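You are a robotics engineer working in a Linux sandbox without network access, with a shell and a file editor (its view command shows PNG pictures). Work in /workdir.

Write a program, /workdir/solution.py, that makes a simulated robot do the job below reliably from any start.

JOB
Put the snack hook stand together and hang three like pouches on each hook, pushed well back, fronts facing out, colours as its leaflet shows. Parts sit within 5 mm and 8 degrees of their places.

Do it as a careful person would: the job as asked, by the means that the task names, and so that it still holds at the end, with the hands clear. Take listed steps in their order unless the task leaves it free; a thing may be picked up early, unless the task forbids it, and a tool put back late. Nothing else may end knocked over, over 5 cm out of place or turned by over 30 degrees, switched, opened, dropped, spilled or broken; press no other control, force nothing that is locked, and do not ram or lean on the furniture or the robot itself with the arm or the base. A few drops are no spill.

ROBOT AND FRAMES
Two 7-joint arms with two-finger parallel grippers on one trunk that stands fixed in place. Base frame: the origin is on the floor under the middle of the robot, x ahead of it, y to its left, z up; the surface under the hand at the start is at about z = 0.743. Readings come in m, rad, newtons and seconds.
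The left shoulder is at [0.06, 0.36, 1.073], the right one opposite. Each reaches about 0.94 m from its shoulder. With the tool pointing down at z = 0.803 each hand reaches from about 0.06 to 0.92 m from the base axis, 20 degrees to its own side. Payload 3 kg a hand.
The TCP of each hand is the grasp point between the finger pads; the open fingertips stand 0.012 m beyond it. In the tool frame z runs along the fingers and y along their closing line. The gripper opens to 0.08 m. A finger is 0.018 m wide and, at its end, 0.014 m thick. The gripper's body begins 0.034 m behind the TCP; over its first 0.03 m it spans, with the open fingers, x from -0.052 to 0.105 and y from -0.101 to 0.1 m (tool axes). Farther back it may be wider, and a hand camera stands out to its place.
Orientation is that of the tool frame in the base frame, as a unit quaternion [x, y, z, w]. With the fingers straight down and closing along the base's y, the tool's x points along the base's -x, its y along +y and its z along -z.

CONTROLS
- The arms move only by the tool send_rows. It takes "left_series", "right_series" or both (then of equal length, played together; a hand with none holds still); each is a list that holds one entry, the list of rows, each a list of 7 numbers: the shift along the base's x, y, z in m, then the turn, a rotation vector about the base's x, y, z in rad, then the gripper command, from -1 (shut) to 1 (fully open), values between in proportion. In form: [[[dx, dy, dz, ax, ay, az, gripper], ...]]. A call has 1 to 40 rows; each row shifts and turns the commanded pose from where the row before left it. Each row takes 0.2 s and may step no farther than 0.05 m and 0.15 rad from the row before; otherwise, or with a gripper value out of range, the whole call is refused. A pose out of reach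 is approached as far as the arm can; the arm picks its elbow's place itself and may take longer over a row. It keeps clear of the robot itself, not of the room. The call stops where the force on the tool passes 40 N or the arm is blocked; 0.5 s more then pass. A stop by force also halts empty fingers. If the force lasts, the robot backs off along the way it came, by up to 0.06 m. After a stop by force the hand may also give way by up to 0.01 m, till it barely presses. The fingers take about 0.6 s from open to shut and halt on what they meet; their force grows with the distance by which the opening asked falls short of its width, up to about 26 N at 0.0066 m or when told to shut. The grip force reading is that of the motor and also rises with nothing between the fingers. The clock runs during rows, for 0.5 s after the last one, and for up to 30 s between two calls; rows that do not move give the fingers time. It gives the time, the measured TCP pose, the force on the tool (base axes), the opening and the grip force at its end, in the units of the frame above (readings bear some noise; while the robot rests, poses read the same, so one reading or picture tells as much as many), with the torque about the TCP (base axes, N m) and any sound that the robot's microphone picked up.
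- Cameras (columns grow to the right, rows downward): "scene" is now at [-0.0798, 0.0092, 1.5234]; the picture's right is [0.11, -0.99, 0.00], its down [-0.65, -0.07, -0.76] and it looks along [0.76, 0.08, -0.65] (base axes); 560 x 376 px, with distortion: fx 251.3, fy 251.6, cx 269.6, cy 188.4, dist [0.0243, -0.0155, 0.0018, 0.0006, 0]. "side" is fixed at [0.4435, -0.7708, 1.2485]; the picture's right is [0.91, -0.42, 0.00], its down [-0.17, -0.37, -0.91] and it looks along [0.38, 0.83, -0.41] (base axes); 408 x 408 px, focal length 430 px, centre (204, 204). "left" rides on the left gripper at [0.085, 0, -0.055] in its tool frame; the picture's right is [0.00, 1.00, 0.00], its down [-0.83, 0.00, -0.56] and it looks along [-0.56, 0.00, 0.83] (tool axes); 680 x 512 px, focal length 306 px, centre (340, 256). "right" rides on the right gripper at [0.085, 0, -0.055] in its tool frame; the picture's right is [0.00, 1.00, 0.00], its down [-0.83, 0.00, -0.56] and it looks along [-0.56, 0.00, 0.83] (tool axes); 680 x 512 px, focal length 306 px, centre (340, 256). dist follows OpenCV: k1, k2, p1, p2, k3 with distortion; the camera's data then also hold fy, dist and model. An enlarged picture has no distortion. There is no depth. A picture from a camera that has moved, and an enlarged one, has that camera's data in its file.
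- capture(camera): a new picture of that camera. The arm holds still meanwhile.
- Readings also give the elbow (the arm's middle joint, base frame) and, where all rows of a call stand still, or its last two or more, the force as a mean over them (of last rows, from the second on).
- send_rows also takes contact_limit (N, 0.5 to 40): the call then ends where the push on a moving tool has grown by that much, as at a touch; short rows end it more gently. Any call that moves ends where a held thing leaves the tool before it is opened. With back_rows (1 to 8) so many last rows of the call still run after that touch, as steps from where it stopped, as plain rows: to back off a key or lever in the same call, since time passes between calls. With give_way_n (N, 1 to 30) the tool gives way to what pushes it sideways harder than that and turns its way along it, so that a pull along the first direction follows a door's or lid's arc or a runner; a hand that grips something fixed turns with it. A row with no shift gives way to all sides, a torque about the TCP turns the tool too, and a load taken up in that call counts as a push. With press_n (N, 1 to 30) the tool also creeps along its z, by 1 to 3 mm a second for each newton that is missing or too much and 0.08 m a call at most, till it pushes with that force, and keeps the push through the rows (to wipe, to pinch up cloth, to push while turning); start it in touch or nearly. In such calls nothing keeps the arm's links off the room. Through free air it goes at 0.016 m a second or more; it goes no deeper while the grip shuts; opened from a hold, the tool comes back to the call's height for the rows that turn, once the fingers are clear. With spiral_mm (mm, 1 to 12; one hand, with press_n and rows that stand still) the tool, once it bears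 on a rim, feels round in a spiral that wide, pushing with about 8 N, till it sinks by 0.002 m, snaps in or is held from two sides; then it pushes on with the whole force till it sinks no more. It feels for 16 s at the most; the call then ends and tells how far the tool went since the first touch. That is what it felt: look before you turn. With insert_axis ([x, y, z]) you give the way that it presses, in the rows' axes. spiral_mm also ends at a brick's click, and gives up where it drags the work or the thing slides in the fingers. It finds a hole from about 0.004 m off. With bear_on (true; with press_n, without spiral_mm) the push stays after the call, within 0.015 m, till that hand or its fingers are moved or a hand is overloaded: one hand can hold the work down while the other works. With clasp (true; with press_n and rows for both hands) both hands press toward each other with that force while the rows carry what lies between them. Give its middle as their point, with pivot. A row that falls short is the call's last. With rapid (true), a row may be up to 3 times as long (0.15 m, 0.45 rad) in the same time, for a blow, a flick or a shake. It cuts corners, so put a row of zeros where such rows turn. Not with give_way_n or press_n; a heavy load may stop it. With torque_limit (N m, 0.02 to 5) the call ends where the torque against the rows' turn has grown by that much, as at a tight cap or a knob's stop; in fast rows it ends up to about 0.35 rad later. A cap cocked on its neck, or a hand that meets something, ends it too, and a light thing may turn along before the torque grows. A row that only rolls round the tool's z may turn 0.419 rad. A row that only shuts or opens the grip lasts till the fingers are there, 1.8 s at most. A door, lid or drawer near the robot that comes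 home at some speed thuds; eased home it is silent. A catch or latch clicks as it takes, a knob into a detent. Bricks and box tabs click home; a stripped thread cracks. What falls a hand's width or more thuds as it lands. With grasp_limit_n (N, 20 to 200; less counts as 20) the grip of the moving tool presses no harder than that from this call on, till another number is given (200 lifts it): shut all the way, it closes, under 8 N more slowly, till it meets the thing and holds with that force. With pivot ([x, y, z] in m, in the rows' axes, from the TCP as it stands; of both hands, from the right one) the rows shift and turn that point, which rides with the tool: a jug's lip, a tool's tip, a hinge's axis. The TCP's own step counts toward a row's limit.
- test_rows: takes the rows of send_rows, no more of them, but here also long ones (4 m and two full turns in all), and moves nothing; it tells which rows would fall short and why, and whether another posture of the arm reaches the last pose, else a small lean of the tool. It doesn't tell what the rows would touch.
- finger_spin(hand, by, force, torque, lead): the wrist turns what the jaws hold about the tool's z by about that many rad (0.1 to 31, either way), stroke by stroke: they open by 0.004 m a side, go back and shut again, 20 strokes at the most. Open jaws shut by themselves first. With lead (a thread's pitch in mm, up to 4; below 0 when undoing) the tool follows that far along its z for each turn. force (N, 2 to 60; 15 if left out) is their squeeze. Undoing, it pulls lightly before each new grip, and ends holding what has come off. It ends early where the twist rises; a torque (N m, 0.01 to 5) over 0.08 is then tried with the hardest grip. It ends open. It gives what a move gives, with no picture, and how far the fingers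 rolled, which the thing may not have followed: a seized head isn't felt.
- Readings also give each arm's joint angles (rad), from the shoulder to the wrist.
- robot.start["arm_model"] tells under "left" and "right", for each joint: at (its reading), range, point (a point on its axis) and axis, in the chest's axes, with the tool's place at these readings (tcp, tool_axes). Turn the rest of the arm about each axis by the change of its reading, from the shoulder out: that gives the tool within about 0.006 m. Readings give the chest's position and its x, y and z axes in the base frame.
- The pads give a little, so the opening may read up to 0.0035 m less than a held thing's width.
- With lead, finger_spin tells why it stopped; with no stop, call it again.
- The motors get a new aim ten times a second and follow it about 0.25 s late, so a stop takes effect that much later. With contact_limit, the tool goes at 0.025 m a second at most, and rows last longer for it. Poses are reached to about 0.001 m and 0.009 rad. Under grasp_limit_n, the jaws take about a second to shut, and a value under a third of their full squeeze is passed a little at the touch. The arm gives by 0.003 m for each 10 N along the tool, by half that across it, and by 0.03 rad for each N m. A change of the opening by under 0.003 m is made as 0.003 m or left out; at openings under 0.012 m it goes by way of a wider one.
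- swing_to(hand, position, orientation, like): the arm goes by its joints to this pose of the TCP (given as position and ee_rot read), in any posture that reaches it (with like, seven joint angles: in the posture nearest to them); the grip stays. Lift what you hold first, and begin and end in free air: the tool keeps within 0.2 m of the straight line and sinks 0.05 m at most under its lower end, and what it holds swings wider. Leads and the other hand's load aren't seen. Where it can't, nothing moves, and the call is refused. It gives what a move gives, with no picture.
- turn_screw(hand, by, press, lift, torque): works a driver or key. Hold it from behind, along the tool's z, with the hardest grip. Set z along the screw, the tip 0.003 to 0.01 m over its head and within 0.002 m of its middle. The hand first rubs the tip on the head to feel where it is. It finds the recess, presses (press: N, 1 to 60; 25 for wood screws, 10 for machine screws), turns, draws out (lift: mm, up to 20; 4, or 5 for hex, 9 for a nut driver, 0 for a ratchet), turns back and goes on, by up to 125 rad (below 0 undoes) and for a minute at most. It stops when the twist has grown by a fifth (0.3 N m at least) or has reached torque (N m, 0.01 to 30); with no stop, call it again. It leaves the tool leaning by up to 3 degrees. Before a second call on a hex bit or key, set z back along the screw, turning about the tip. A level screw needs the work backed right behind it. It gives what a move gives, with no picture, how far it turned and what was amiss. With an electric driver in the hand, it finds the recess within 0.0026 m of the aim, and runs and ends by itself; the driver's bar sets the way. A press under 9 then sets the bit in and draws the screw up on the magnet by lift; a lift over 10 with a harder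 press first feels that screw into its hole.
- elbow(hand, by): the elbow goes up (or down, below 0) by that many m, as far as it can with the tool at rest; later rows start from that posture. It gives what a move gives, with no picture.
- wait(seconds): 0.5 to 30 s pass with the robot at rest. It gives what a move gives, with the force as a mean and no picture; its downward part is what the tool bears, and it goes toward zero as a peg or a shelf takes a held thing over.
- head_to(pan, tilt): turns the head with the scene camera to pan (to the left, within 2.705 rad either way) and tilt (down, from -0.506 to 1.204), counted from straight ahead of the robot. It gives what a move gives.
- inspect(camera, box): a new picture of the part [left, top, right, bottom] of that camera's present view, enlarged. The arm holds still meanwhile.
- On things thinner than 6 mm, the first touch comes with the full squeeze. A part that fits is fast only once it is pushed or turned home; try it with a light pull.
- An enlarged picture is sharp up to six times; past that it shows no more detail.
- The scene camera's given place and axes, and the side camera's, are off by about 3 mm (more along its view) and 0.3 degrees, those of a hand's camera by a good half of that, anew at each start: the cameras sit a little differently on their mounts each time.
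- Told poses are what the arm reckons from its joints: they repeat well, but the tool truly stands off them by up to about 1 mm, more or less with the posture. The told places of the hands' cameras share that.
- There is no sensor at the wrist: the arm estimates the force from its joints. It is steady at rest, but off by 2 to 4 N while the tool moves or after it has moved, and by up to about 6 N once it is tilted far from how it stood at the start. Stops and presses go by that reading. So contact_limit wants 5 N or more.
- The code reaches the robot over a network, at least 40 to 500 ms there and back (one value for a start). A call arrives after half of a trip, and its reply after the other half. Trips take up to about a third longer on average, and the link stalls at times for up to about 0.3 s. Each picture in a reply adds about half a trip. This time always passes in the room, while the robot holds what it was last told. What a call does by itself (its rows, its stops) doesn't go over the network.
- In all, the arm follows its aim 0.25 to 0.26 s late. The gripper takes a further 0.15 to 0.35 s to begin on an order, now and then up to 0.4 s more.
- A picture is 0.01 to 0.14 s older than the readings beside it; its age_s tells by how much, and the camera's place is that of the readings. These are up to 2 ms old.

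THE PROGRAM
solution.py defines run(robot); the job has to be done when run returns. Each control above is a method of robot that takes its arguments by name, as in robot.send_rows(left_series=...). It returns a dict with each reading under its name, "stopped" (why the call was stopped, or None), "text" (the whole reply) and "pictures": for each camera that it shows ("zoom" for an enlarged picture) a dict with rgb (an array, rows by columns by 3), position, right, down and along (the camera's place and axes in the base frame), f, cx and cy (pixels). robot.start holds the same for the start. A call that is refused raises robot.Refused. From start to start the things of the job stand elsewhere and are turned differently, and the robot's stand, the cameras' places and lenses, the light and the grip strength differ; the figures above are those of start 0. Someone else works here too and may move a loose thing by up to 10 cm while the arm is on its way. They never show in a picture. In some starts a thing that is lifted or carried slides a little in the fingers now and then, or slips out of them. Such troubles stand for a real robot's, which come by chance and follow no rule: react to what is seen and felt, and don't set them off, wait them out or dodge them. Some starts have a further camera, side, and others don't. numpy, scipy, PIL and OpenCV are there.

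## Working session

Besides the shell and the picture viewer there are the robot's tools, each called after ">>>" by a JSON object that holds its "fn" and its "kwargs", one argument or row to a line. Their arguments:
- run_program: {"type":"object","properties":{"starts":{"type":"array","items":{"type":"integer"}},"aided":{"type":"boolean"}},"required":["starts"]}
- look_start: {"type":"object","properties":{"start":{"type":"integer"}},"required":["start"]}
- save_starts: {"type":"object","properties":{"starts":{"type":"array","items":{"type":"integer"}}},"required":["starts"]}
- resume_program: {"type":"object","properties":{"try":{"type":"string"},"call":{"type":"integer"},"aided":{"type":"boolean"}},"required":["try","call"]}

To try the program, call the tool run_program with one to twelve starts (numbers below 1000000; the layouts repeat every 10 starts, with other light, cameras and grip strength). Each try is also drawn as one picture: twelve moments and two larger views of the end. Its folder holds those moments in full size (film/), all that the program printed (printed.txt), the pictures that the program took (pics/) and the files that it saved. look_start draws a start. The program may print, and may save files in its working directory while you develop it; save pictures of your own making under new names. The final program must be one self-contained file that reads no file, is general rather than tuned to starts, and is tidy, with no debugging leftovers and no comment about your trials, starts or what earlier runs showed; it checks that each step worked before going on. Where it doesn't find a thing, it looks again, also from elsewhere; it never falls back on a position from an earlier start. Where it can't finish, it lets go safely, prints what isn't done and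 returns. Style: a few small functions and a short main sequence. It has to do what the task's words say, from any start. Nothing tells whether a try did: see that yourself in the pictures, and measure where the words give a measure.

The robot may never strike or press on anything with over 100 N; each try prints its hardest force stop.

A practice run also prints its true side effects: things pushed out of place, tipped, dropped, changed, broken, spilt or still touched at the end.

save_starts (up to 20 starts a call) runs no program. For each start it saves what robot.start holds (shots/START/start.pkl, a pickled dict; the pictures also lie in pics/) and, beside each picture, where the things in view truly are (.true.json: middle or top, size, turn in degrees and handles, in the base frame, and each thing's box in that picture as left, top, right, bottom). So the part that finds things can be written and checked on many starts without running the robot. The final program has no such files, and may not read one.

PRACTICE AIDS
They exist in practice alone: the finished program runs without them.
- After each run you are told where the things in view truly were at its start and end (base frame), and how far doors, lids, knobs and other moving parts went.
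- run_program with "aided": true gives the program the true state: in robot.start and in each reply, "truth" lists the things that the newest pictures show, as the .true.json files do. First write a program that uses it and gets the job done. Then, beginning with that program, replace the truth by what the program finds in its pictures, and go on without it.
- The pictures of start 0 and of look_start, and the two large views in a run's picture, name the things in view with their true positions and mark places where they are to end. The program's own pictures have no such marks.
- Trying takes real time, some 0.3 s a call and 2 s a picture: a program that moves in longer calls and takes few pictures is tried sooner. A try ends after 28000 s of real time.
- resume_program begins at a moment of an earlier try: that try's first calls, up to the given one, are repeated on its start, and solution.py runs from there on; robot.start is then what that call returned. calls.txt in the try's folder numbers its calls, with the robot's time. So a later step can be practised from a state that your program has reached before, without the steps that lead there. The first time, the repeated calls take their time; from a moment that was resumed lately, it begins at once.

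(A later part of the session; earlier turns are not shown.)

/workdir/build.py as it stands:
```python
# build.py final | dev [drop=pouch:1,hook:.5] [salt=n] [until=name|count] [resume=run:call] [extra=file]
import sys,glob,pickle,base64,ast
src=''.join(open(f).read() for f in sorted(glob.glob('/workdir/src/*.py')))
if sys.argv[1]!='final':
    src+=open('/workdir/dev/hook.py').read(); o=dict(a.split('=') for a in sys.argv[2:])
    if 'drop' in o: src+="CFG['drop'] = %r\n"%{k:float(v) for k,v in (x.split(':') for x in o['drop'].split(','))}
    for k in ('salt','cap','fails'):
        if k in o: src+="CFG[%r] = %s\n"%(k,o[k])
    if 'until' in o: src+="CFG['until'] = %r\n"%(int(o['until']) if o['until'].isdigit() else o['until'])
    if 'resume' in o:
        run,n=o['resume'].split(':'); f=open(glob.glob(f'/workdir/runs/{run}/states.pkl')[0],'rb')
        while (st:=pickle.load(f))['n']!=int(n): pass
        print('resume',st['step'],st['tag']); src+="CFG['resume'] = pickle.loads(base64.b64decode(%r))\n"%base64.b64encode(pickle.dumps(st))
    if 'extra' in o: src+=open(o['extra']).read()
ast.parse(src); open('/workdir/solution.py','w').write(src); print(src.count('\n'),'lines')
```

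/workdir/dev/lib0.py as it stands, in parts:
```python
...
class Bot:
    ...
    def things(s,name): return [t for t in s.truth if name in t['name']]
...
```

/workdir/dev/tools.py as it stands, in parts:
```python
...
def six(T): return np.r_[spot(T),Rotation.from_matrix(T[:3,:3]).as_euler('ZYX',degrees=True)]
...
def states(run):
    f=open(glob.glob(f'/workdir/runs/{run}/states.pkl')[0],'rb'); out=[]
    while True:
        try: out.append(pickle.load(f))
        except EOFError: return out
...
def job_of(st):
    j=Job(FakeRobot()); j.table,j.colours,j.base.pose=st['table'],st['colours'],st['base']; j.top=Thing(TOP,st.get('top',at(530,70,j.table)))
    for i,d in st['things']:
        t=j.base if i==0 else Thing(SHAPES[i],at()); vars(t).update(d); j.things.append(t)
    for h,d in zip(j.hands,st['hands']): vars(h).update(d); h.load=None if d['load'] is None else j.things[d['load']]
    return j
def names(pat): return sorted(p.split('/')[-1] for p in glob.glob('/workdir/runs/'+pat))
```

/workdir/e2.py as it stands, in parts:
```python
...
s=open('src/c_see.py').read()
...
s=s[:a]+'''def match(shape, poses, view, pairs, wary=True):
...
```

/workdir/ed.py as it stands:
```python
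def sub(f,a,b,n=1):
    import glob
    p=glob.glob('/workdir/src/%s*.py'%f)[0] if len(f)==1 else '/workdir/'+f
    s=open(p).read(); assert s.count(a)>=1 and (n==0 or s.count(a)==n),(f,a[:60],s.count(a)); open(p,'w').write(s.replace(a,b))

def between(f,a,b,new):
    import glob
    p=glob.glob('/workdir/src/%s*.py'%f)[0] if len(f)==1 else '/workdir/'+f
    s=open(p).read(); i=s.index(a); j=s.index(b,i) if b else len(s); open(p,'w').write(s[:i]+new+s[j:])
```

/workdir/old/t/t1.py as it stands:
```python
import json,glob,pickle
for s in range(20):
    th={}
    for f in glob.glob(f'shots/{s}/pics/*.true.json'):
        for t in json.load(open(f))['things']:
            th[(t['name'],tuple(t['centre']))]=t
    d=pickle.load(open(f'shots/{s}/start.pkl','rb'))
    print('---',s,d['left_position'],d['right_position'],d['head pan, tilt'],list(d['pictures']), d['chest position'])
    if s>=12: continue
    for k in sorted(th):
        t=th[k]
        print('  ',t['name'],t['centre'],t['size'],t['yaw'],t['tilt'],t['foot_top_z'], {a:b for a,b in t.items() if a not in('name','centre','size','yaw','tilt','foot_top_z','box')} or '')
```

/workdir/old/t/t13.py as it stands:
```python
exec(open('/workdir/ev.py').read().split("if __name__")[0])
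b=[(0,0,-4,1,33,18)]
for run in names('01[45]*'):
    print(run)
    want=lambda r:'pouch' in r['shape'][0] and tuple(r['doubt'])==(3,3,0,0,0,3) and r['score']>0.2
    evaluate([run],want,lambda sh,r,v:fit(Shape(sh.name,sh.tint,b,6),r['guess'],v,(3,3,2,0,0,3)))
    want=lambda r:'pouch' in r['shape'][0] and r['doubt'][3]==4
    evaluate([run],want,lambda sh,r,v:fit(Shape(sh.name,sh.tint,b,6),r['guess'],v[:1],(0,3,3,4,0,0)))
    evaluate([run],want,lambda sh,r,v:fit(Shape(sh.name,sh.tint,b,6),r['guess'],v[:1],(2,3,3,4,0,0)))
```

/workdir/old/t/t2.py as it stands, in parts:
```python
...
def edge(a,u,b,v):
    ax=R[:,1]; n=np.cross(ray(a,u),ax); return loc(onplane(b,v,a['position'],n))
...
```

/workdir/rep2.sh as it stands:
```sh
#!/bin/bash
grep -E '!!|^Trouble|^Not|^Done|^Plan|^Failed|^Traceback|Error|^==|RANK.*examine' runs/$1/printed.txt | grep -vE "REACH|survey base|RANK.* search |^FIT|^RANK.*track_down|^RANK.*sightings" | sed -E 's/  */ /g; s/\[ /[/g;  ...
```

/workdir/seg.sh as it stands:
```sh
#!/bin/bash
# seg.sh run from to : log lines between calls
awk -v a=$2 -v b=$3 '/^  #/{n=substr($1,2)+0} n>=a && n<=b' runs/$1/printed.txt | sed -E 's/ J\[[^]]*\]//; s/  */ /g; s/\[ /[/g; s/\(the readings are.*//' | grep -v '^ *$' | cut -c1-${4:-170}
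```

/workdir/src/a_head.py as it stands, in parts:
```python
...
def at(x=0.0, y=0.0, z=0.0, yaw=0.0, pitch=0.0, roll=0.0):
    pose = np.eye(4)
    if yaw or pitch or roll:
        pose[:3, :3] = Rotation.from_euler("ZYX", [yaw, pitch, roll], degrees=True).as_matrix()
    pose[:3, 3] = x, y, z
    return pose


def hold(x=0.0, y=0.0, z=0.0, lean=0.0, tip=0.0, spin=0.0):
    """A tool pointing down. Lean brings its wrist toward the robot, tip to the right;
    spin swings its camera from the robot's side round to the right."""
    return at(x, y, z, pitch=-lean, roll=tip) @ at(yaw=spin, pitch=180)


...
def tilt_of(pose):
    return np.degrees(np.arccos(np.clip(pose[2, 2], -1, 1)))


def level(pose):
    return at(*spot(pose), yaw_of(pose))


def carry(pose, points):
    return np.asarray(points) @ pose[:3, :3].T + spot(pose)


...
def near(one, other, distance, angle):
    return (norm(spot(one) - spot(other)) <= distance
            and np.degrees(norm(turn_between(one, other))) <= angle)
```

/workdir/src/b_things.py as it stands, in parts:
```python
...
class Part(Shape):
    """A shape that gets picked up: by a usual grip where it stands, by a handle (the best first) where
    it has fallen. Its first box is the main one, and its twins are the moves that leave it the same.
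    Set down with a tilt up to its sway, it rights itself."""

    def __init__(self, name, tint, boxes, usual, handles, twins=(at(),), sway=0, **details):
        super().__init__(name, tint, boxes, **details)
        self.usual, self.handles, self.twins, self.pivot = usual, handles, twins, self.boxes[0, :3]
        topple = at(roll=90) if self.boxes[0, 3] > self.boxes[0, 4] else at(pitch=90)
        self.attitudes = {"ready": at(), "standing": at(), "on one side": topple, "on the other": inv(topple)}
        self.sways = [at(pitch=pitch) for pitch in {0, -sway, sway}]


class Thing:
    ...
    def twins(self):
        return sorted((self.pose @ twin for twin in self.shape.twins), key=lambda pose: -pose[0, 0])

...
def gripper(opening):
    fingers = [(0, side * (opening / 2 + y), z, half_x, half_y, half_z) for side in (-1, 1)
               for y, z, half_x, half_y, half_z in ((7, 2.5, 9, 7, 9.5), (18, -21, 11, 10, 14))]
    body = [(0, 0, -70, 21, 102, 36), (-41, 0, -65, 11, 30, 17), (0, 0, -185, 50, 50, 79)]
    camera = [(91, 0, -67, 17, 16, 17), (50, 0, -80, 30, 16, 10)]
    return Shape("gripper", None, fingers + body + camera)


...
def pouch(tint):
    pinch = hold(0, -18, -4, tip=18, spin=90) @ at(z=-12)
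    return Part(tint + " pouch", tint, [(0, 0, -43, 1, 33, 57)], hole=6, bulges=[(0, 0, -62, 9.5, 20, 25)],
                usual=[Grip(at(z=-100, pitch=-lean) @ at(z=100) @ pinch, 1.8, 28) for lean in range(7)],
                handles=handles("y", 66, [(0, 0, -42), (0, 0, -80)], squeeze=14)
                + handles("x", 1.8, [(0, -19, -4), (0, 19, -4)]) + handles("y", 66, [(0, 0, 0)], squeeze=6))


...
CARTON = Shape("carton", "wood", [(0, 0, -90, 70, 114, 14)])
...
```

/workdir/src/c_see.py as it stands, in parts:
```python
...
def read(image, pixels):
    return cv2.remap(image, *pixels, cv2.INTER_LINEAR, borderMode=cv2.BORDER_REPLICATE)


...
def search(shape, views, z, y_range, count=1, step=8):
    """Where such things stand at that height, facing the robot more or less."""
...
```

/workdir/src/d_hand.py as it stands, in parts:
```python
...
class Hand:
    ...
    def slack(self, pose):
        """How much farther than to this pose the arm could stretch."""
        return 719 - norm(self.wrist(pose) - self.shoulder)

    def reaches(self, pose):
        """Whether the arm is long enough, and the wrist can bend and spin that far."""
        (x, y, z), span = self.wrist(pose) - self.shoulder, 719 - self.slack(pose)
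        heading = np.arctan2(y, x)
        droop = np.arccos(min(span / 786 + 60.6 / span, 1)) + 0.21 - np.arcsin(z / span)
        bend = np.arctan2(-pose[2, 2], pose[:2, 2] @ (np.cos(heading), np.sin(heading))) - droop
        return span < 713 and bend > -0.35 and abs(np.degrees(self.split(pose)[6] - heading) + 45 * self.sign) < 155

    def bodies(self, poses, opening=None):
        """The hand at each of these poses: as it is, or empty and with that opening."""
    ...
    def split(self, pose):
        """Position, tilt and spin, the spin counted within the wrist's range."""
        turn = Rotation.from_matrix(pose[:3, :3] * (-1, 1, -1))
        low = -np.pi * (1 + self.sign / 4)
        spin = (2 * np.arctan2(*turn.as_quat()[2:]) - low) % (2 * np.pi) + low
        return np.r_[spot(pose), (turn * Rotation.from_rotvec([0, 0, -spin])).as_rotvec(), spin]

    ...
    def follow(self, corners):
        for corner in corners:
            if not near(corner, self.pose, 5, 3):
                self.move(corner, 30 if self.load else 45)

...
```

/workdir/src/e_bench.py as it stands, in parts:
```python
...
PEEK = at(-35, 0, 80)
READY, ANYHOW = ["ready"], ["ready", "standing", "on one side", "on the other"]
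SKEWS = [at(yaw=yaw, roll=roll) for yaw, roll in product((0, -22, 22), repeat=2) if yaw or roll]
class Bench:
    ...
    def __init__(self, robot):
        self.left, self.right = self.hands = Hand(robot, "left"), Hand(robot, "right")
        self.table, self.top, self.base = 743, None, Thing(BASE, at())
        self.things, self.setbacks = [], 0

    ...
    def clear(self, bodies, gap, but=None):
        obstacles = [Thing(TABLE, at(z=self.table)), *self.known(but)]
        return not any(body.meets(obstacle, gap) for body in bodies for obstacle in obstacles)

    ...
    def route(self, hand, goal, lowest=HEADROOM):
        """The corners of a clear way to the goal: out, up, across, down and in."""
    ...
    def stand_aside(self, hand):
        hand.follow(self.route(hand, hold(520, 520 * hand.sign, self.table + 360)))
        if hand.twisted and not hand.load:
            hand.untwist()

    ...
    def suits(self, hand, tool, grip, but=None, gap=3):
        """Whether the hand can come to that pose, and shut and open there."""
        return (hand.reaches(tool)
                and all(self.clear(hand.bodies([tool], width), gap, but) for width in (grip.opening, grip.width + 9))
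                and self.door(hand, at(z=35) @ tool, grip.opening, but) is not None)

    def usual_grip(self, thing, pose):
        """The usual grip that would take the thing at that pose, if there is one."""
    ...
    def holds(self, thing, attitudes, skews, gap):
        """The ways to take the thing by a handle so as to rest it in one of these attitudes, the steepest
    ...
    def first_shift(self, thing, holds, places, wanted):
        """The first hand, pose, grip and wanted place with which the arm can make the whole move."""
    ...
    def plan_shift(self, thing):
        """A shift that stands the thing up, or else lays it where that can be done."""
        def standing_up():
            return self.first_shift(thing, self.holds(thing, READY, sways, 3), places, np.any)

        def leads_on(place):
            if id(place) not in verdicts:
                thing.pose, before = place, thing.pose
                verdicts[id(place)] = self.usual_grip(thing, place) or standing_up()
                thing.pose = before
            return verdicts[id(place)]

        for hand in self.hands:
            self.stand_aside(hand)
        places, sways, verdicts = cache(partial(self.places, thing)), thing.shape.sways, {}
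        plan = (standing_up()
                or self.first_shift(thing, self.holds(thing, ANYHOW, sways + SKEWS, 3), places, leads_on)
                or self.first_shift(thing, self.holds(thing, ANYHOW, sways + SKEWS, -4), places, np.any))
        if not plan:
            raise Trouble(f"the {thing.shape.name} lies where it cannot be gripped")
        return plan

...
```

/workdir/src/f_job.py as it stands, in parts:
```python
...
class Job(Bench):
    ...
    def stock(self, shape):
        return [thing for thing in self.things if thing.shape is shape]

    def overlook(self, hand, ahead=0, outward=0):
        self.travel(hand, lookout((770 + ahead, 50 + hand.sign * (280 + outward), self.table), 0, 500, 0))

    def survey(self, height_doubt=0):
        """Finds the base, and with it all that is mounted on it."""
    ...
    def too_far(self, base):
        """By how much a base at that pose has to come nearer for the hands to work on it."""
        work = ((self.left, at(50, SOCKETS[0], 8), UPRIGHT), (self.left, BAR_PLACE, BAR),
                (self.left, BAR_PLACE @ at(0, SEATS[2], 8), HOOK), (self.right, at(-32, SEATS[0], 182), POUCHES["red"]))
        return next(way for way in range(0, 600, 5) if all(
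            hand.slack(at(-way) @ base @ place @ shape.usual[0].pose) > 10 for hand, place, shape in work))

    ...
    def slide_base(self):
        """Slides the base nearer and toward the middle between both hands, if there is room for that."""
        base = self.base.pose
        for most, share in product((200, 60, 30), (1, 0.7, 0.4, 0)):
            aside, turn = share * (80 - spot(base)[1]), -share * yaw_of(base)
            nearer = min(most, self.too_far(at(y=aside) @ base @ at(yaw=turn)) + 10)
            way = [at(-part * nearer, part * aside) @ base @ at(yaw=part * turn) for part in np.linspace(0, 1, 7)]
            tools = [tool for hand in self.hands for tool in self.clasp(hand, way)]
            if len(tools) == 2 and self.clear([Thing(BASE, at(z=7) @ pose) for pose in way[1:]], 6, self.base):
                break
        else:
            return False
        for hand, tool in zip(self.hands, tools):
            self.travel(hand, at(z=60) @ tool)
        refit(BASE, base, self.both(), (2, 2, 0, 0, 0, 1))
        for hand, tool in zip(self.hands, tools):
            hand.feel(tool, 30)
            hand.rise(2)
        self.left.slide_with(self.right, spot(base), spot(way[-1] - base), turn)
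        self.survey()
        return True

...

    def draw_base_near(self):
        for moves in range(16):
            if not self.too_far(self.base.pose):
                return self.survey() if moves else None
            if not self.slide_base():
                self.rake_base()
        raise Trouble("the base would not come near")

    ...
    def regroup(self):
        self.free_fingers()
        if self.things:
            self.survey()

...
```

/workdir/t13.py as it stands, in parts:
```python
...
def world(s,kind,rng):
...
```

```bash
cd /workdir && ./rep2.sh 037_start94 170 | grep -v "^==" | tail -22; echo; ./rep2.sh 037_start99 170 | grep -v "^==" | head -12; echo; ./rep2.sh 037_start92 170 | grep -v "^==" | tail -22; cat t13.py
```

```text
Plan #127 10s cross bar left w35 from [846 477 13] tilt 0 tool 0 -> [580 525] yaw 0 tilt 0 tool 0
 #620 961s R hang_pouch/thread/trim n2 p[649 19 937]: the held thing left the tool
Plan #648 16s yellow pouch left w66 from [571 -2 6] tilt 95 tool 5 -> [580 375] yaw -29 tilt 89 tool 9
Plan #678 13s yellow pouch left w66 from [582 374 9] tilt 96 tool 5 -> [580 375] yaw 29 tilt 89 tool 8
Plan #706 14s yellow pouch left w66 from [580 376 9] tilt 96 tool 3 -> [580 375] yaw -29 tilt 89 tool 9
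Plan #734 13s yellow pouch left w66 from [581 375 8] tilt 95 tool 6 -> [580 375] yaw 29 tilt 89 tool 9
T: the yellow pouch would not stand up
Plan #765 6s yellow pouch left w66 from [581 376 9] tilt 96 tool 11 -> [580 375] yaw -29 tilt 89 tool 17
Plan #792 13s yellow pouch left w66 from [580 375 9] tilt 96 tool 12 -> [580 375] yaw 29 tilt 89 tool 18
 #803 1395s L shift/put_down/travel n9 p[580 374 797 ]: the held thing left the tool
Plan #828 16s yellow pouch left w66 from [574 385 9] tilt 96 tool 3 -> [580 375] yaw 29 tilt 89 tool 8
Plan #857 15s yellow pouch left w66 from [579 377 9] tilt 96 tool 3 -> [580 375] yaw 59 tilt 89 tool 8
Plan #885 16s yellow pouch left w66 from [579 376 9] tilt 96 tool 51 -> [580 225] yaw -119 tilt 0 tool 45
Done. 0

Plan #99 8s cross bar left w35 from [908 331 13] tilt 0 tool 18 -> [780 600] yaw 89 tilt 0 tool 18
Plan #128 7s cross bar left w35 from [779 597 12] tilt 0 tool 0 -> [740 600] yaw -89 tilt 0 tool 0
 #142 246s L shift/put_down/travel n7 p[739 599 883]: the held thing left the tool
 #201 340s L fetch/pick/rise n5 p[740 609 810]: the held thing left the tool
T: the hook's tip is not where it should be
 #528 805s R attempt/hang_pouch/thread n4 p[618 -76 935]: the held thing left the tool
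Plan #554 16s yellow pouch right w66 from [581 -217 9] tilt 96 tool 51 -> [660 -225] yaw -89 tilt 0 tool 45
T: the hook's tip is not where it should be
 #629 995s R hang_pouch/fetch/travel n13 p[610 -197 971]: the held thing left the tool
Failed pouch 5 yellow 0
 #724 1125s R fetch/pick/rise n5 p[861 -398 898]: the held thing left the tool
T: the hook's tip is not where it should be

Plan #67 9s cross bar left w35 from [917 355 13] tilt 0 tool 35 -> [660 375] yaw -29 tilt 0 tool 36
 #109 214s L fetch/pick/rise n5 p[810 466 993]: the held thing left the tool
 #192 373s L mount/fetch/travel n6 p[783 217 989]: the held thing left the tool
 #423 802s R fetch/pick/rise n5 p[839 -264 906]: the held thing left the tool
T: the hook's tip is not where it should be
 #623 1150s R fetch/pick/rise n5 p[858 -353 908]: the held thing left the tool
Plan #646 13s red pouch right w2 from [879 -306 56] tilt 63 tool 23 -> [700 -225] yaw 0 tilt 0 tool 54
 #686 1309s R fetch/pick/rise n5 p[699 -253 903]: the held thing left the tool
Plan #709 13s red pouch right w2 from [694 -361 31] tilt 88 tool 43 -> [660 -375] yaw 0 tilt 0 tool 45
T: the hook's tip is not where it should be
 #769 1516s R attempt/hang_pouch/thread n7 p[622 -144 953]: the held thing left the tool
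Failed pouch 8 red 0
T: the yellow pouch is not where it should be
Plan #853 16s red pouch right w66 from [636 -281 7] tilt 93 tool 30 -> [660 -300] yaw -59 tilt 0 tool 63
 #893 1822s R hang_pouch/fetch/travel n10 p[622 -223 965]: the held thing left the tool
Plan #916 15s red pouch right w2 from [612 -347 31] tilt 88 tool 43 -> [660 -375] yaw 0 tilt 0 tool 45
T: the hook's tip is not where it should be
Failed pouch 8 red 1
Not done: time cap
# Monte Carlo of the shift planner
exec(open('t1.py').read())
def world(s,kind,rng):
    j=layout(s); b=j.base.pose; U,H=j.stock(UPRIGHT),j.stock(HOOK); bar,=j.stock(BAR); j.colours=('red','green','yellow')
    C=j.stock(CARTON)[0]; P=sorted([t for t in j.things if t.shape.hole],key=lambda t:spot(t.pose)@C.pose[:3,:3]@(6,-1,0))
    seq=[(U[0],b@at(50,-135,8)),(U[1],b@at(50,135,8)),(bar,b@BAR_PLACE)]+[(H[i],b@BAR_PLACE@at(0,SEATS[i],8)@HOOK_SAG) for i in(2,1,0)]
    n=Counter()
    for p in P: i=j.colours.index(p.shape.tint); seq.append((p,hanging(Thing(HOOK,seq[5-i][1]),POUCH_DEPTHS[n[i]]))); n[i]+=1
    k=rng.choice([i for i,(t,_) in enumerate(seq) if kind in t.shape.name])
    for t,p in seq[:k]: t.pose=p; t.mounted=True
    t,goal=seq[k]; way=[spot(t.pose),spot(goal)]
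    if t.shape.hole: y=(inv(b)@goal)[1,3]; way=[way[0],*carry(b,[(-95,-215,0),(-95,y,0),(-30,y,0)])]
    if t.shape is HOOK: way=[way[0],carry(goal,(-110,0,0))]
    lean=rng.random()<.3; sh=t.shape
    for _ in range(100000):
        i=rng.integers(len(way)-1); c=way[i]+rng.random()*(way[i+1]-way[i]); c=c[:2]+rng.normal(0,45,2)
        if not 530<c[0]<900: continue
        R=at(yaw=rng.uniform(0,360) if sh is not BAR else rng.normal(0,30))@(at(0,0,0,0,*rng.normal(0,30,2)) if lean else at())@sh.attitudes[rng.choice(ANYHOW[2:]+READY*(sh in(BAR,HOOK)))]
        m,h=sh.bounds(R)
        for z in (0,8,28):
            p=at(*c-m[0,:2],j.table+z+(h-m)[:,2].max()+.3)@R
            if j.clear([Thing(sh,p)],0,t): break
        else: continue
        if z==28 and abs(carry(inv(C.pose),np.r_[c,0])[:2]/(70,114)).max()>1: continue
        if lean and j.clear([Thing(sh,at(z=4.5)@p)],4,t): continue
        t.pose=p; return j,t,lean
if sys.argv[0]=='t13.py':
 for kind in sys.argv[2:]:
  res=Counter(); T=[]
  for n in range(int(sys.argv[1])):
    j,t,lean=world(n%10,kind,np.random.default_rng(n)); p0=t.pose; log=[]; t0=time.time()
    def shift(thing):
        h,p,g,pl=j.plan_shift(thing); log.append('%s%d'%(h.side[0],g.width)); thing.pose=pl
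    j.shift=shift; j.stand_aside=lambda h:None
    try: j.make_ready(t); res[' '.join(l[1:] for l in log)]+=1
    except Trouble as e: res['FAIL']+=1; q=inv(j.base.pose)@p0; print(' fail',n,'lean'*lean,log,carry(q,t.shape.pivot).round(),six(q)[3:].round(),flush=True)
    T.append(time.time()-t0)
  print(kind,dict(res),'time',np.percentile(T,[50,90,100]).round(),flush=True)
```

```bash
cd /workdir && cat > t41.py <<'E'
import glob,re,collections
C=collections.Counter()
for r in sorted(glob.glob('runs/0[23]*_start*')):
    try: L=open(r+'/printed.txt').read().split('\n')
    except: continue
    step=''
    for i,l in enumerate(L):
        if l.startswith('=='): step=l
        if 'left the tool' in l and 'pouch' in step:
            m=re.search(r'(\S+) n\d+ p\[\s*([-\d.]+)\s+([-\d.]+)\s+([-\d.]+)',l)
            if not m: continue
            inj='INJ' in l
            C[m[1],inj]+=1
            if float(m[2])>700: continue
            nxt=next((x for x in L[i+1:] if x.startswith(('Plan','==','Failed')) or 'not found' in x),'')
            f=re.search(r'from (\[[^]]*\])',nxt)
            print(r[5:],'I' if inj else 'N',m[1].split('/')[-2][:6],[round(float(m[k])) for k in (2,3,4)],re.sub(r'\s+',' ',f[1]) if f else nxt[:40])
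print(C)
E
python t41.py
```

```text
029_start34 N pick [661, -273, 901] == pouch 1 on hook 3 #457 696s
030_start50 I thread [643, 192, 935] [549. 221. 8.]
030_start50 I overlo [630, 99, 1020] Trouble with pouch 3 red 0: the red pouc
030_start50 I overlo [574, -230, 1093] Trouble with pouch 5 yellow 0: the yello
030_start50 I thread [625, -102, 974] [541. 11. 32.]
030_start50 N look_r [475, 159, 1007] Failed pouch 4 red 1
030_start50 N look_r [41, 86, 758] Trouble with pouch 6 green 1: the green 
030_start54 I hang_p [612, 162, 942] [629. 55. 57.]
030_start54 N thread [641, 177, 942] [578. 72. 10.]
030_start54 I thread [654, -112, 984] Failed pouch 3 red 0
030_start54 I hang_p [612, 177, 948] [620. 539. 11.]
030_start54 N travel [519, 520, 1107] [620. 539. 11.]
030_start54 N look_r [542, 248, 1096] Failed pouch 6 green 0
030_start54 I hang_p [624, 84, 943] [640. 15. 12.]
030_start54 N look_r [544, -173, 1062] [607. 113. 10.]
030_start54 N travel [549, 146, 1032] Failed pouch 2 green 1
030_start58 I hang_p [548, -18, 944] [545. -26. 56.]
030_start58 N travel [563, 12, 1073] Trouble with pouch 2 green 0: the green 
030_start58 I hang_p [556, -98, 944] Failed pouch 4 red 0
030_start58 I hang_p [628, -157, 940] == pouch 6 green 0 #790 1528s
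030_start58 I thread [573, -294, 986] [ 524. -185. 9.]
030_start58 N pick [519, -520, 1110] Failed pouch 7 green 0
030_start58 I hang_p [549, -18, 945] Failed pouch 7 green 0
030_start58 I hang_p [598, -159, 944] Failed pouch 9 yellow 0
033_start70 I fetch [611, -89, 960] == pouch 2 green 0 #535 773s
033_start70 I hang_p [594, 189, 932] [587. 242. 30.]
033_start70 I hang_p [598, 110, 933] == pouch 4 yellow 0 #731 1114s
033_start70 I hang_p [604, 29, 932] == pouch 5 red 0 #809 1235s
033_start70 I hang_p [594, 188, 933] [594. 215. 54.]
033_start70 I fetch [680, -129, 942] == pouch 9 yellow 0 #1089 1689s
033_start71 I fetch [628, -178, 959] == pouch 2 green 0 #342 580s
033_start71 I hang_p [677, 38, 935] [672. 59. 64.]
033_start71 I fetch [629, -179, 959] [ 728. -145. 7.]
033_start76 I hang_p [632, 94, 948] Trouble with pouch 7 green 0: the green 
037_start92 N pick [700, -253, 904] [ 694. -361. 31.]
037_start92 N hang_p [622, -144, 954] Failed pouch 8 red 0
037_start92 N fetch [623, -223, 966] [ 612. -347. 31.]
037_start94 N thread [650, 19, 938] [571. -2. 6.]
037_start94 N put_do [580, 374, 797] [574. 385. 9.]
037_start97 N fetch [641, -209, 1025] Failed pouch 1 yellow 0
037_start99 N hang_p [618, -76, 935] [ 581. -217. 9.]
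037_start99 N fetch [610, -197, 971] Failed pouch 5 yellow 0
037_start99 N overlo [577, -222, 1091] Trouble with pouch 5 yellow 1: the yello
Counter({('attempt/hang_pouch/thread', True): 14, ('fetch/pick/rise', False): 8, ('hang_pouch/fetch/travel', True): 4, ('hang_pouch/thread/travel', True): 3, ('hang_pouch/fetch/travel', False): 3, ('survey/overlook/travel', True): 2, ('examine/look_round/travel', False): 2, ('hang_pouch/thread/trim', False): 2, ('attempt/hang_pouch/thread', False): 2, ('hang_pouch/thread/travel', False): 1, ('hang_pouch/thread/trim', True): 1, ('examine/look_round/stand_aside', False): 1, ('look_round/travel/stand_aside', False): 1, ('track_down/look_round/travel', False): 1, ('overlook/travel/stand_aside', False): 1, ('fetch/travel/stand_aside', False): 1, ('fetch/pick/grip', False): 1, ('shift/put_down/travel', False): 1, ('survey/overlook/travel', False): 1})
```

```bash
cd /workdir && cat > t42.py <<'E'
exec(open('/workdir/dev/tools.py').read())
for run in names(sys.argv[1]):
    S=states(run); st=S[-1]; j=job_of(st); b=j.base.pose; T=inv(j.top.pose)
    far=next(w for w in range(0,200,2) if j.too_far(at(w)@b))
    print(run,'base0',six(S[2]['base'])[[0,1,3]].round(),'base',six(b)[[0,1,3]].round(),'edge',six(j.top.pose)[[0,3]].round(),'stage-edge',carry(T@b,[(-95,-215,0),(-95,-80,0),(-95,80,0)])[:,0].round(),'could go',far, 'carton',six(inv(b)@j.stock(CARTON)[0].pose)[[0,1,3]].round())
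E
python t42.py '037*'; python t42.py '034*'; ./seg.sh 033_start76 0 2000 | grep -A3 "not found" | head -5
```

```text
037_start90 base0 [741. 129.  -1.] base [735.  85.   2.] edge [509.   6.] stage-edge [114. 122. 132.] could go 22 carton [  42. -300.    7.]
037_start91 base0 [783.  32.  -3.] base [735.  54.  -3.] edge [528.   0.] stage-edge [100. 108. 118.] could go 6 carton [  82. -348.   -7.]
037_start92 base0 [717.  15.   1.] base [717.  15.   1.] edge [516.  -2.] stage-edge [116. 110. 102.] could go 8 carton [  96. -324.  -25.]
037_start93 base0 [814. 141.   8.] base [723. 129.   7.] edge [519.   6.] stage-edge [116. 111. 107.] could go 4 carton [ -15. -301.   10.]
037_start94 base0 [807. 138.   0.] base [711. 132.   7.] edge [508.   6.] stage-edge [115. 111. 107.] could go 12 carton [ -38. -306.   -6.]
037_start95 base0 [749. 128.   6.] base [744.  88.   3.] edge [504.   6.] stage-edge [134. 140. 146.] could go 10 carton [ -19. -320.    3.]
037_start96 base0 [771.  28.  -2.] base [733.  52.  -1.] edge [554.  -4.] stage-edge [96. 89. 81.] could go 6 carton [  89. -354.  -17.]
037_start97 base0 [712.  60.  17.] base [712.  60.  17.] edge [511.   3.] stage-edge [162. 129.  89.] could go 20 carton [ -44. -351.  -18.]
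037_start98 base0 [792. -23.   8.] base [692.   8.   2.] edge [516.  -3.] stage-edge [98. 87. 75.] could go 30 carton [  64. -339.   11.]
037_start99 base0 [781.   2.  -8.] base [724.  37.  -4.] edge [517.  -3.] stage-edge [107. 109. 112.] could go 10 carton [ 124. -386.  -20.]
034_start80 base0 [647. 116.   1.] base [647. 116.   1.] edge [508.   6.] stage-edge [25. 37. 50.] could go 86 carton [ 133. -328.    8.]
034_start81 base0 [783.  34.  -3.] base [736.  54.  -3.] edge [528.   0.] stage-edge [100. 108. 118.] could go 4 carton [  82. -344.   -8.]
034_start82 base0 [719.  15.   1.] base [719.  14.   1.] edge [518.  -2.] stage-edge [116. 110. 103.] could go 4 carton [  98. -324.  -23.]
034_start83 base0 [815. 142.   8.] base [720. 128.   8.] edge [519.   6.] stage-edge [112. 108. 104.] could go 6 carton [ -14. -303.    9.]
034_start84 base0 [806. 139.  -0.] base [711. 133.   8.] edge [506.   6.] stage-edge [119. 114. 108.] could go 12 carton [ -42. -304.   -5.]
034_start85 base0 [749. 127.   6.] base [742.  83.   1.] edge [504.   6.] stage-edge [124. 135. 149.] could go 12 carton [  -4. -314.    5.]
034_start86 base0 [773.  26.  -2.] base [728.  51.  -0.] edge [556.  -4.] stage-edge [93. 84. 73.] could go 12 carton [  90. -356.  -20.]
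034_start87 base0 [711.  61.  17.] base [711.  61.  17.] edge [510.   3.] stage-edge [162. 129.  90.] could go 22 carton [ -44. -350.  -17.]
034_start88 base0 [792. -22.   8.] base [705.   8.   3.] edge [516.  -3.] stage-edge [116. 102.  86.] could go 16 carton [  44. -340.   11.]
034_start89 base0 [780.   4.  -8.] base [727.  40.  -4.] edge [516.  -3.] stage-edge [112. 113. 115.] could go 6 carton [ 118. -385.  -20.]
Trouble with pouch 7 green 0: the green pouch was not found
Regroup #589
 #590 1040s L overlook/travel/stand_aside n5 p[519.7 519.9 1111.6] F[-0.1 -1. 0.2] w79.8 
 #591 1041s L survey/overlook/travel n5 p[573.3 329.5 1110.4] F[-1.8 0.5 -2.2] w79.8 
--
```

```bash
cd /workdir && cat > t43.py <<'E'
exec(open('/workdir/dev/tools.py').read())
st=[s for s in states('037_start99') if s['tag']=='plan'][1]; j=job_of(st); t=j.things[st['thing']]; h=j.left
for p in t.twins():
    g=t.shape.usual[0]; tool=level(p)@g.pose
    print(six(p),h.reaches(tool),h.slack(tool),np.degrees(h.split(tool)[6]),j.suits(h,tool,g,t),j.clear(h.bodies([level(p)@PEEK@g.pose],g.opening),3,t))
    for yaw in range(-6,7,2): print(yaw,h.reaches(level(p)@at(yaw=yaw)@g.pose),end='; ')
    print()
E
python t43.py
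```

```text
[779.01 596.53 738.39  89.6    0.68   0.02] True 81.31144558476444 -0.40049283244226336 False True
-6 True; -4 True; -2 True; 0 True; 2 True; 4 True; 6 True; 
[779.01 596.53 738.39 -90.4   -0.68  -0.02] False -5.709043789147017 -180.4004928324423 False True
-6 False; -4 False; -2 False; 0 False; 2 False; 4 False; 6 False; 
```

```bash
cd /workdir && cp -r src old/src_037 && python - <<'E'
from ed import *
sub('b','body = [(0, 0, -70, 21, 102, 36), (-41, 0, -65, 11, 30, 17), (0, 0, -185, 50, 50, 79)]','body = [(0, 0, -80, 21, 102, 46), (-41, 0, -65, 11, 30, 17), (0, 0, -185, 50, 50, 79)]')
sub('b','''    Set down with a tilt up to its sway, it rights itself."""

    def __init__(self, name, tint, boxes, usual, handles, twins=(at(),), sway=0, **details):''','''    Set down with a tilt up to its sway, it rights itself; beyond that it topples by its fall."""

    def __init__(self, name, tint, boxes, usual, handles, twins=(at(),), sway=0, fall=90, **details):''')
sub('b','topple = at(roll=90) if self.boxes[0, 3] > self.boxes[0, 4] else at(pitch=90)','topple = at(roll=fall) if self.boxes[0, 3] > self.boxes[0, 4] else at(pitch=fall)')
sub('b','''hole=6, bulges=[(0, 0, -62, 9.5, 20, 25)],
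                usual''','''hole=6, bulges=[(0, 0, -62, 9.5, 20, 25)], fall=96,
                usual''')
sub('e','self.things, self.setbacks = [], 0','self.things, self.dead_ends, self.setbacks = [], [], 0')
sub('e','hand.follow(self.route(hand, hold(520, 520 * hand.sign, self.table + 360)))','hand.follow(self.route(hand, hold(700 if hand.load else 520, 520 * hand.sign, self.table + 360)))')
between('e','        def standing_up():','        if not plan:','''        def roomy(place):
            return all(self.usual_grip(thing, at(x, y) @ place) for x, y in product((-4, 4), repeat=2))

        def standing_up():
            return self.first_shift(thing, self.holds(thing, READY, sways, 3), places, roomy)

        def fresh(place):
            return not any(near(place, pose, 20, 15) for pose in self.dead_ends)

        def leads_on(place):
            if id(place) not in verdicts:
                thing.pose, before = place, thing.pose
                verdicts[id(place)] = fresh(place) and (roomy(place) or standing_up())
                thing.pose = before
            return verdicts[id(place)]

        for hand in self.hands:
            self.stand_aside(hand)
        places, sways, verdicts = cache(partial(self.places, thing)), thing.shape.sways, {}
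        if plan := standing_up():
            return plan
        self.dead_ends.append(thing.pose)
        plan = (self.first_shift(thing, self.holds(thing, ANYHOW, sways + SKEWS, 3), places, leads_on)
                or self.first_shift(thing, self.holds(thing, ANYHOW, sways + SKEWS, -4), places, fresh))
''')
sub('f','''    def overlook(self, hand, ahead=0, outward=0):
''','''    def overlook(self, hand, ahead=0, outward=0):
        ahead += 90 * bool(hand.load)
''')
sub('f','''        if self.things:
            self.survey()''','''        if self.things and (self.setbacks > 1 or not self.right.load):
            self.survey()''')
E
grep -n "def between" -A8 ed.py; sed -n '/def plan_shift/,/def put_down/p' src/e_bench.py
```

```text
6:def between(f,a,b,new):
7-    import glob
8-    p=glob.glob('/workdir/src/%s*.py'%f)[0] if len(f)==1 else '/workdir/'+f
9-    s=open(p).read(); i=s.index(a); j=s.index(b,i) if b else len(s); open(p,'w').write(s[:i]+new+s[j:])
    def plan_shift(self, thing):
        """A shift that stands the thing up, or else lays it where that can be done."""
        def roomy(place):
            return all(self.usual_grip(thing, at(x, y) @ place) for x, y in product((-4, 4), repeat=2))

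        def standing_up():
            return self.first_shift(thing, self.holds(thing, READY, sways, 3), places, roomy)

        def fresh(place):
            return not any(near(place, pose, 20, 15) for pose in self.dead_ends)

        def leads_on(place):
            if id(place) not in verdicts:
                thing.pose, before = place, thing.pose
                verdicts[id(place)] = fresh(place) and (roomy(place) or standing_up())
                thing.pose = before
            return verdicts[id(place)]

        for hand in self.hands:
            self.stand_aside(hand)
        places, sways, verdicts = cache(partial(self.places, thing)), thing.shape.sways, {}
        if plan := standing_up():
            return plan
        self.dead_ends.append(thing.pose)
        plan = (self.first_shift(thing, self.holds(thing, ANYHOW, sways + SKEWS, 3), places, leads_on)
                or self.first_shift(thing, self.holds(thing, ANYHOW, sways + SKEWS, -4), places, fresh))
        if not plan:
            raise Trouble(f"the {thing.shape.name} lies where it cannot be gripped")
        return plan

    def put_down(self, hand, place):
```

```bash
cd /workdir && python - <<'E'
from ed import *
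sub('f','for way in range(0, 600, 5) if all(','for way in range(-150, 600, 5) if all(')
sub('f','nearer = min(most, self.too_far(at(y=aside) @ base @ at(yaw=turn)) + 10)','nearer = np.clip(self.too_far(at(y=aside) @ base @ at(yaw=turn)) + 10, -most, most)')
sub('f','"""Slides the base nearer and toward the middle between both hands, if there is room for that."""','"""Slides the base to just within reach and toward the middle, if there is room for that."""')
sub('f','''    def draw_base_near(self):
        for moves in range(16):
            if not self.too_far(self.base.pose):''','''    def draw_base_near(self):
        """Brings the base within reach, but keeps it back from the table's edge."""
        if self.too_far(self.base.pose) < -45:
            self.slide_base()
        for moves in range(16):
            if self.too_far(self.base.pose) <= 0:''')
E
nproc; cat t1.py | head -30; (for k in pouch hook cross upright; do timeout 560 python t13.py 30 $k > v/mc_$k.txt 2>&1 & done; wait); tail -n 12 v/mc_*.txt
```

```text
2
# offline check of grips/plans on the ten layouts, from the truth
exec(open('/workdir/dev/tools.py').read())
def layout(s,move=True):
    T={}
    for f in glob.glob(f'shots/{s}/pics/*.true.json'):
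        d=json.load(open(f))
        for t in (d if isinstance(d,list) else d.get('things',d)): T[(t['name'],tuple(t['centre']))]=t
    P=lambda k,off:[at(*1000*np.array(t['centre']),t['yaw']+90)@at(*off) for (n,c),t in T.items() if k in n]
    j=Job(FakeRobot()); j.base.pose=P('base',(0,0,-19))[0]; j.table=j.base.pose[2,3]
    x,y,a=[(508,115,6),(527,48,0),(518,22,-2),(519,120,6),(508,118,6),(505,93,6),(554,68,-4),(510,53,2),(516,8,-3),(518,18,-3)][s%10]; j.top=Thing(TOP,at(x,y,j.table,a))
    mean=lambda L:level(np.mean(L,0))
    po=[Thing(POUCHES[c],p) for c,k in(('green','pea snack'),('red','haw'),('yellow','peanut')) for p in P(k,(0,0,43))]
    H=mean(P('upright',(0,0,-112))); R=mean(P('display',(50,0,-33)))
    j.things=[j.base,Thing(CARTON,mean([t.pose for t in po])),*po,Thing(BAR,P('cross',(0,0,-16))[0]),Thing(HOLDER,H),*[Thing(UPRIGHT,H@at(0,y,12)) for y in(-30,30)],Thing(REST,R),*[Thing(HOOK,R@at(0,y,27,pitch=-2)) for y in(50,0,-50)]]
    if not move: return j
    b=j.base.pose; d=j.too_far(b); b=b@at(yaw=np.clip((b[1,3]-60)/10-yaw_of(b),-d/12,d/12)); d=j.too_far(b)
    j.base.pose=at(x=-d)@b; return j
if __name__=='__main__' and sys.argv[0]=='t1.py':
  for s in range(10):
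    j=layout(s); j.stand_aside=lambda h:None; t0=time.time(); u=j.stock(UPRIGHT); bar,=j.stock(BAR)
    ix=lambda t:next((i for i,g in enumerate(t.shape.usual) if g is j.usual_grip(t,t.pose)),'X')
    print(s,six(j.base.pose)[[0,1,3]].round(),'upr',ix(u[0]),end=' '); u[0].pose=j.base.pose@at(50,-135,8); print(ix(u[1]),'bar',ix(bar),end=' ')
    if ix(bar)=='X':
        try: h,p,g,pl=j.plan_shift(bar); print(h.side,g.width,round(180-tilt_of(p@g.pose)),spot(g.pose).round(),six(pl)[:4].round(),'%.0fs'%(time.time()-t0),end=' ')
        except Trouble as e: print(e)
    u[1].pose=j.base.pose@at(50,135,8); bar.pose=j.base.pose@BAR_PLACE
    print('hooks',[ix(t) for t in j.stock(HOOK)],'pouches',*[ix(t) for t in j.things if t.shape.hole])
==> v/mc_cross.txt <==
<sys>:0: UserWarning: Gimbal lock detected. Setting third angle to zero since it is not possible to uniquely determine all angles.
 fail 4  [] [188. 175.  20.] [-57.  90.   0.]
cross {'23': 4, '': 2, '34': 7, 'FAIL': 1, '23 23': 9, '34 23': 6, '4': 1} time [ 4. 13. 24.]

==> v/mc_hook.txt <==
hook {'11 11': 5, '11': 16, '2 11': 2, '28 11': 3, '2': 2, '': 2} time [ 2.  9. 13.]

==> v/mc_pouch.txt <==
 fail 2 lean [] [-13.  69.  41.] [ 49. -61.  38.]
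 fail 10 lean [] [-23. -32.  44.] [-118.   26.  -84.]
pouch {'66 66': 17, '66': 11, 'FAIL': 2} time [5. 8. 9.]

==> v/mc_upright.txt <==
upright {'16 16': 8, '16': 22} time [ 4.  9. 17.]
```

```bash
cd /workdir && cat > t44.py <<'E'
exec(open('t13.py').read())
for n in (2,10):
  for body in ((0, 0, -70, 21, 102, 36),(0, 0, -80, 21, 102, 46)):
    for o in range(0,90): gripper(o).boxes[4]=body
    j,t,lean=world(n%10,'pouch',np.random.default_rng(n)); j.stand_aside=lambda h:None
    try: h,p,g,pl=j.plan_shift(t); print(n,body,g.width,tilt_of(p@g.pose))
    except Trouble as e: print(n,body,e,sum(x.mounted for x in j.things))
E
python t44.py; python build.py dev fails=3 cap=3500
```

```text
2 (0, 0, -70, 21, 102, 36) the red pouch lies where it cannot be gripped 13
2 (0, 0, -80, 21, 102, 46) the red pouch lies where it cannot be gripped 13
10 (0, 0, -70, 21, 102, 36) the green pouch lies where it cannot be gripped 12
10 (0, 0, -80, 21, 102, 46) the green pouch lies where it cannot be gripped 12
1510 lines
```

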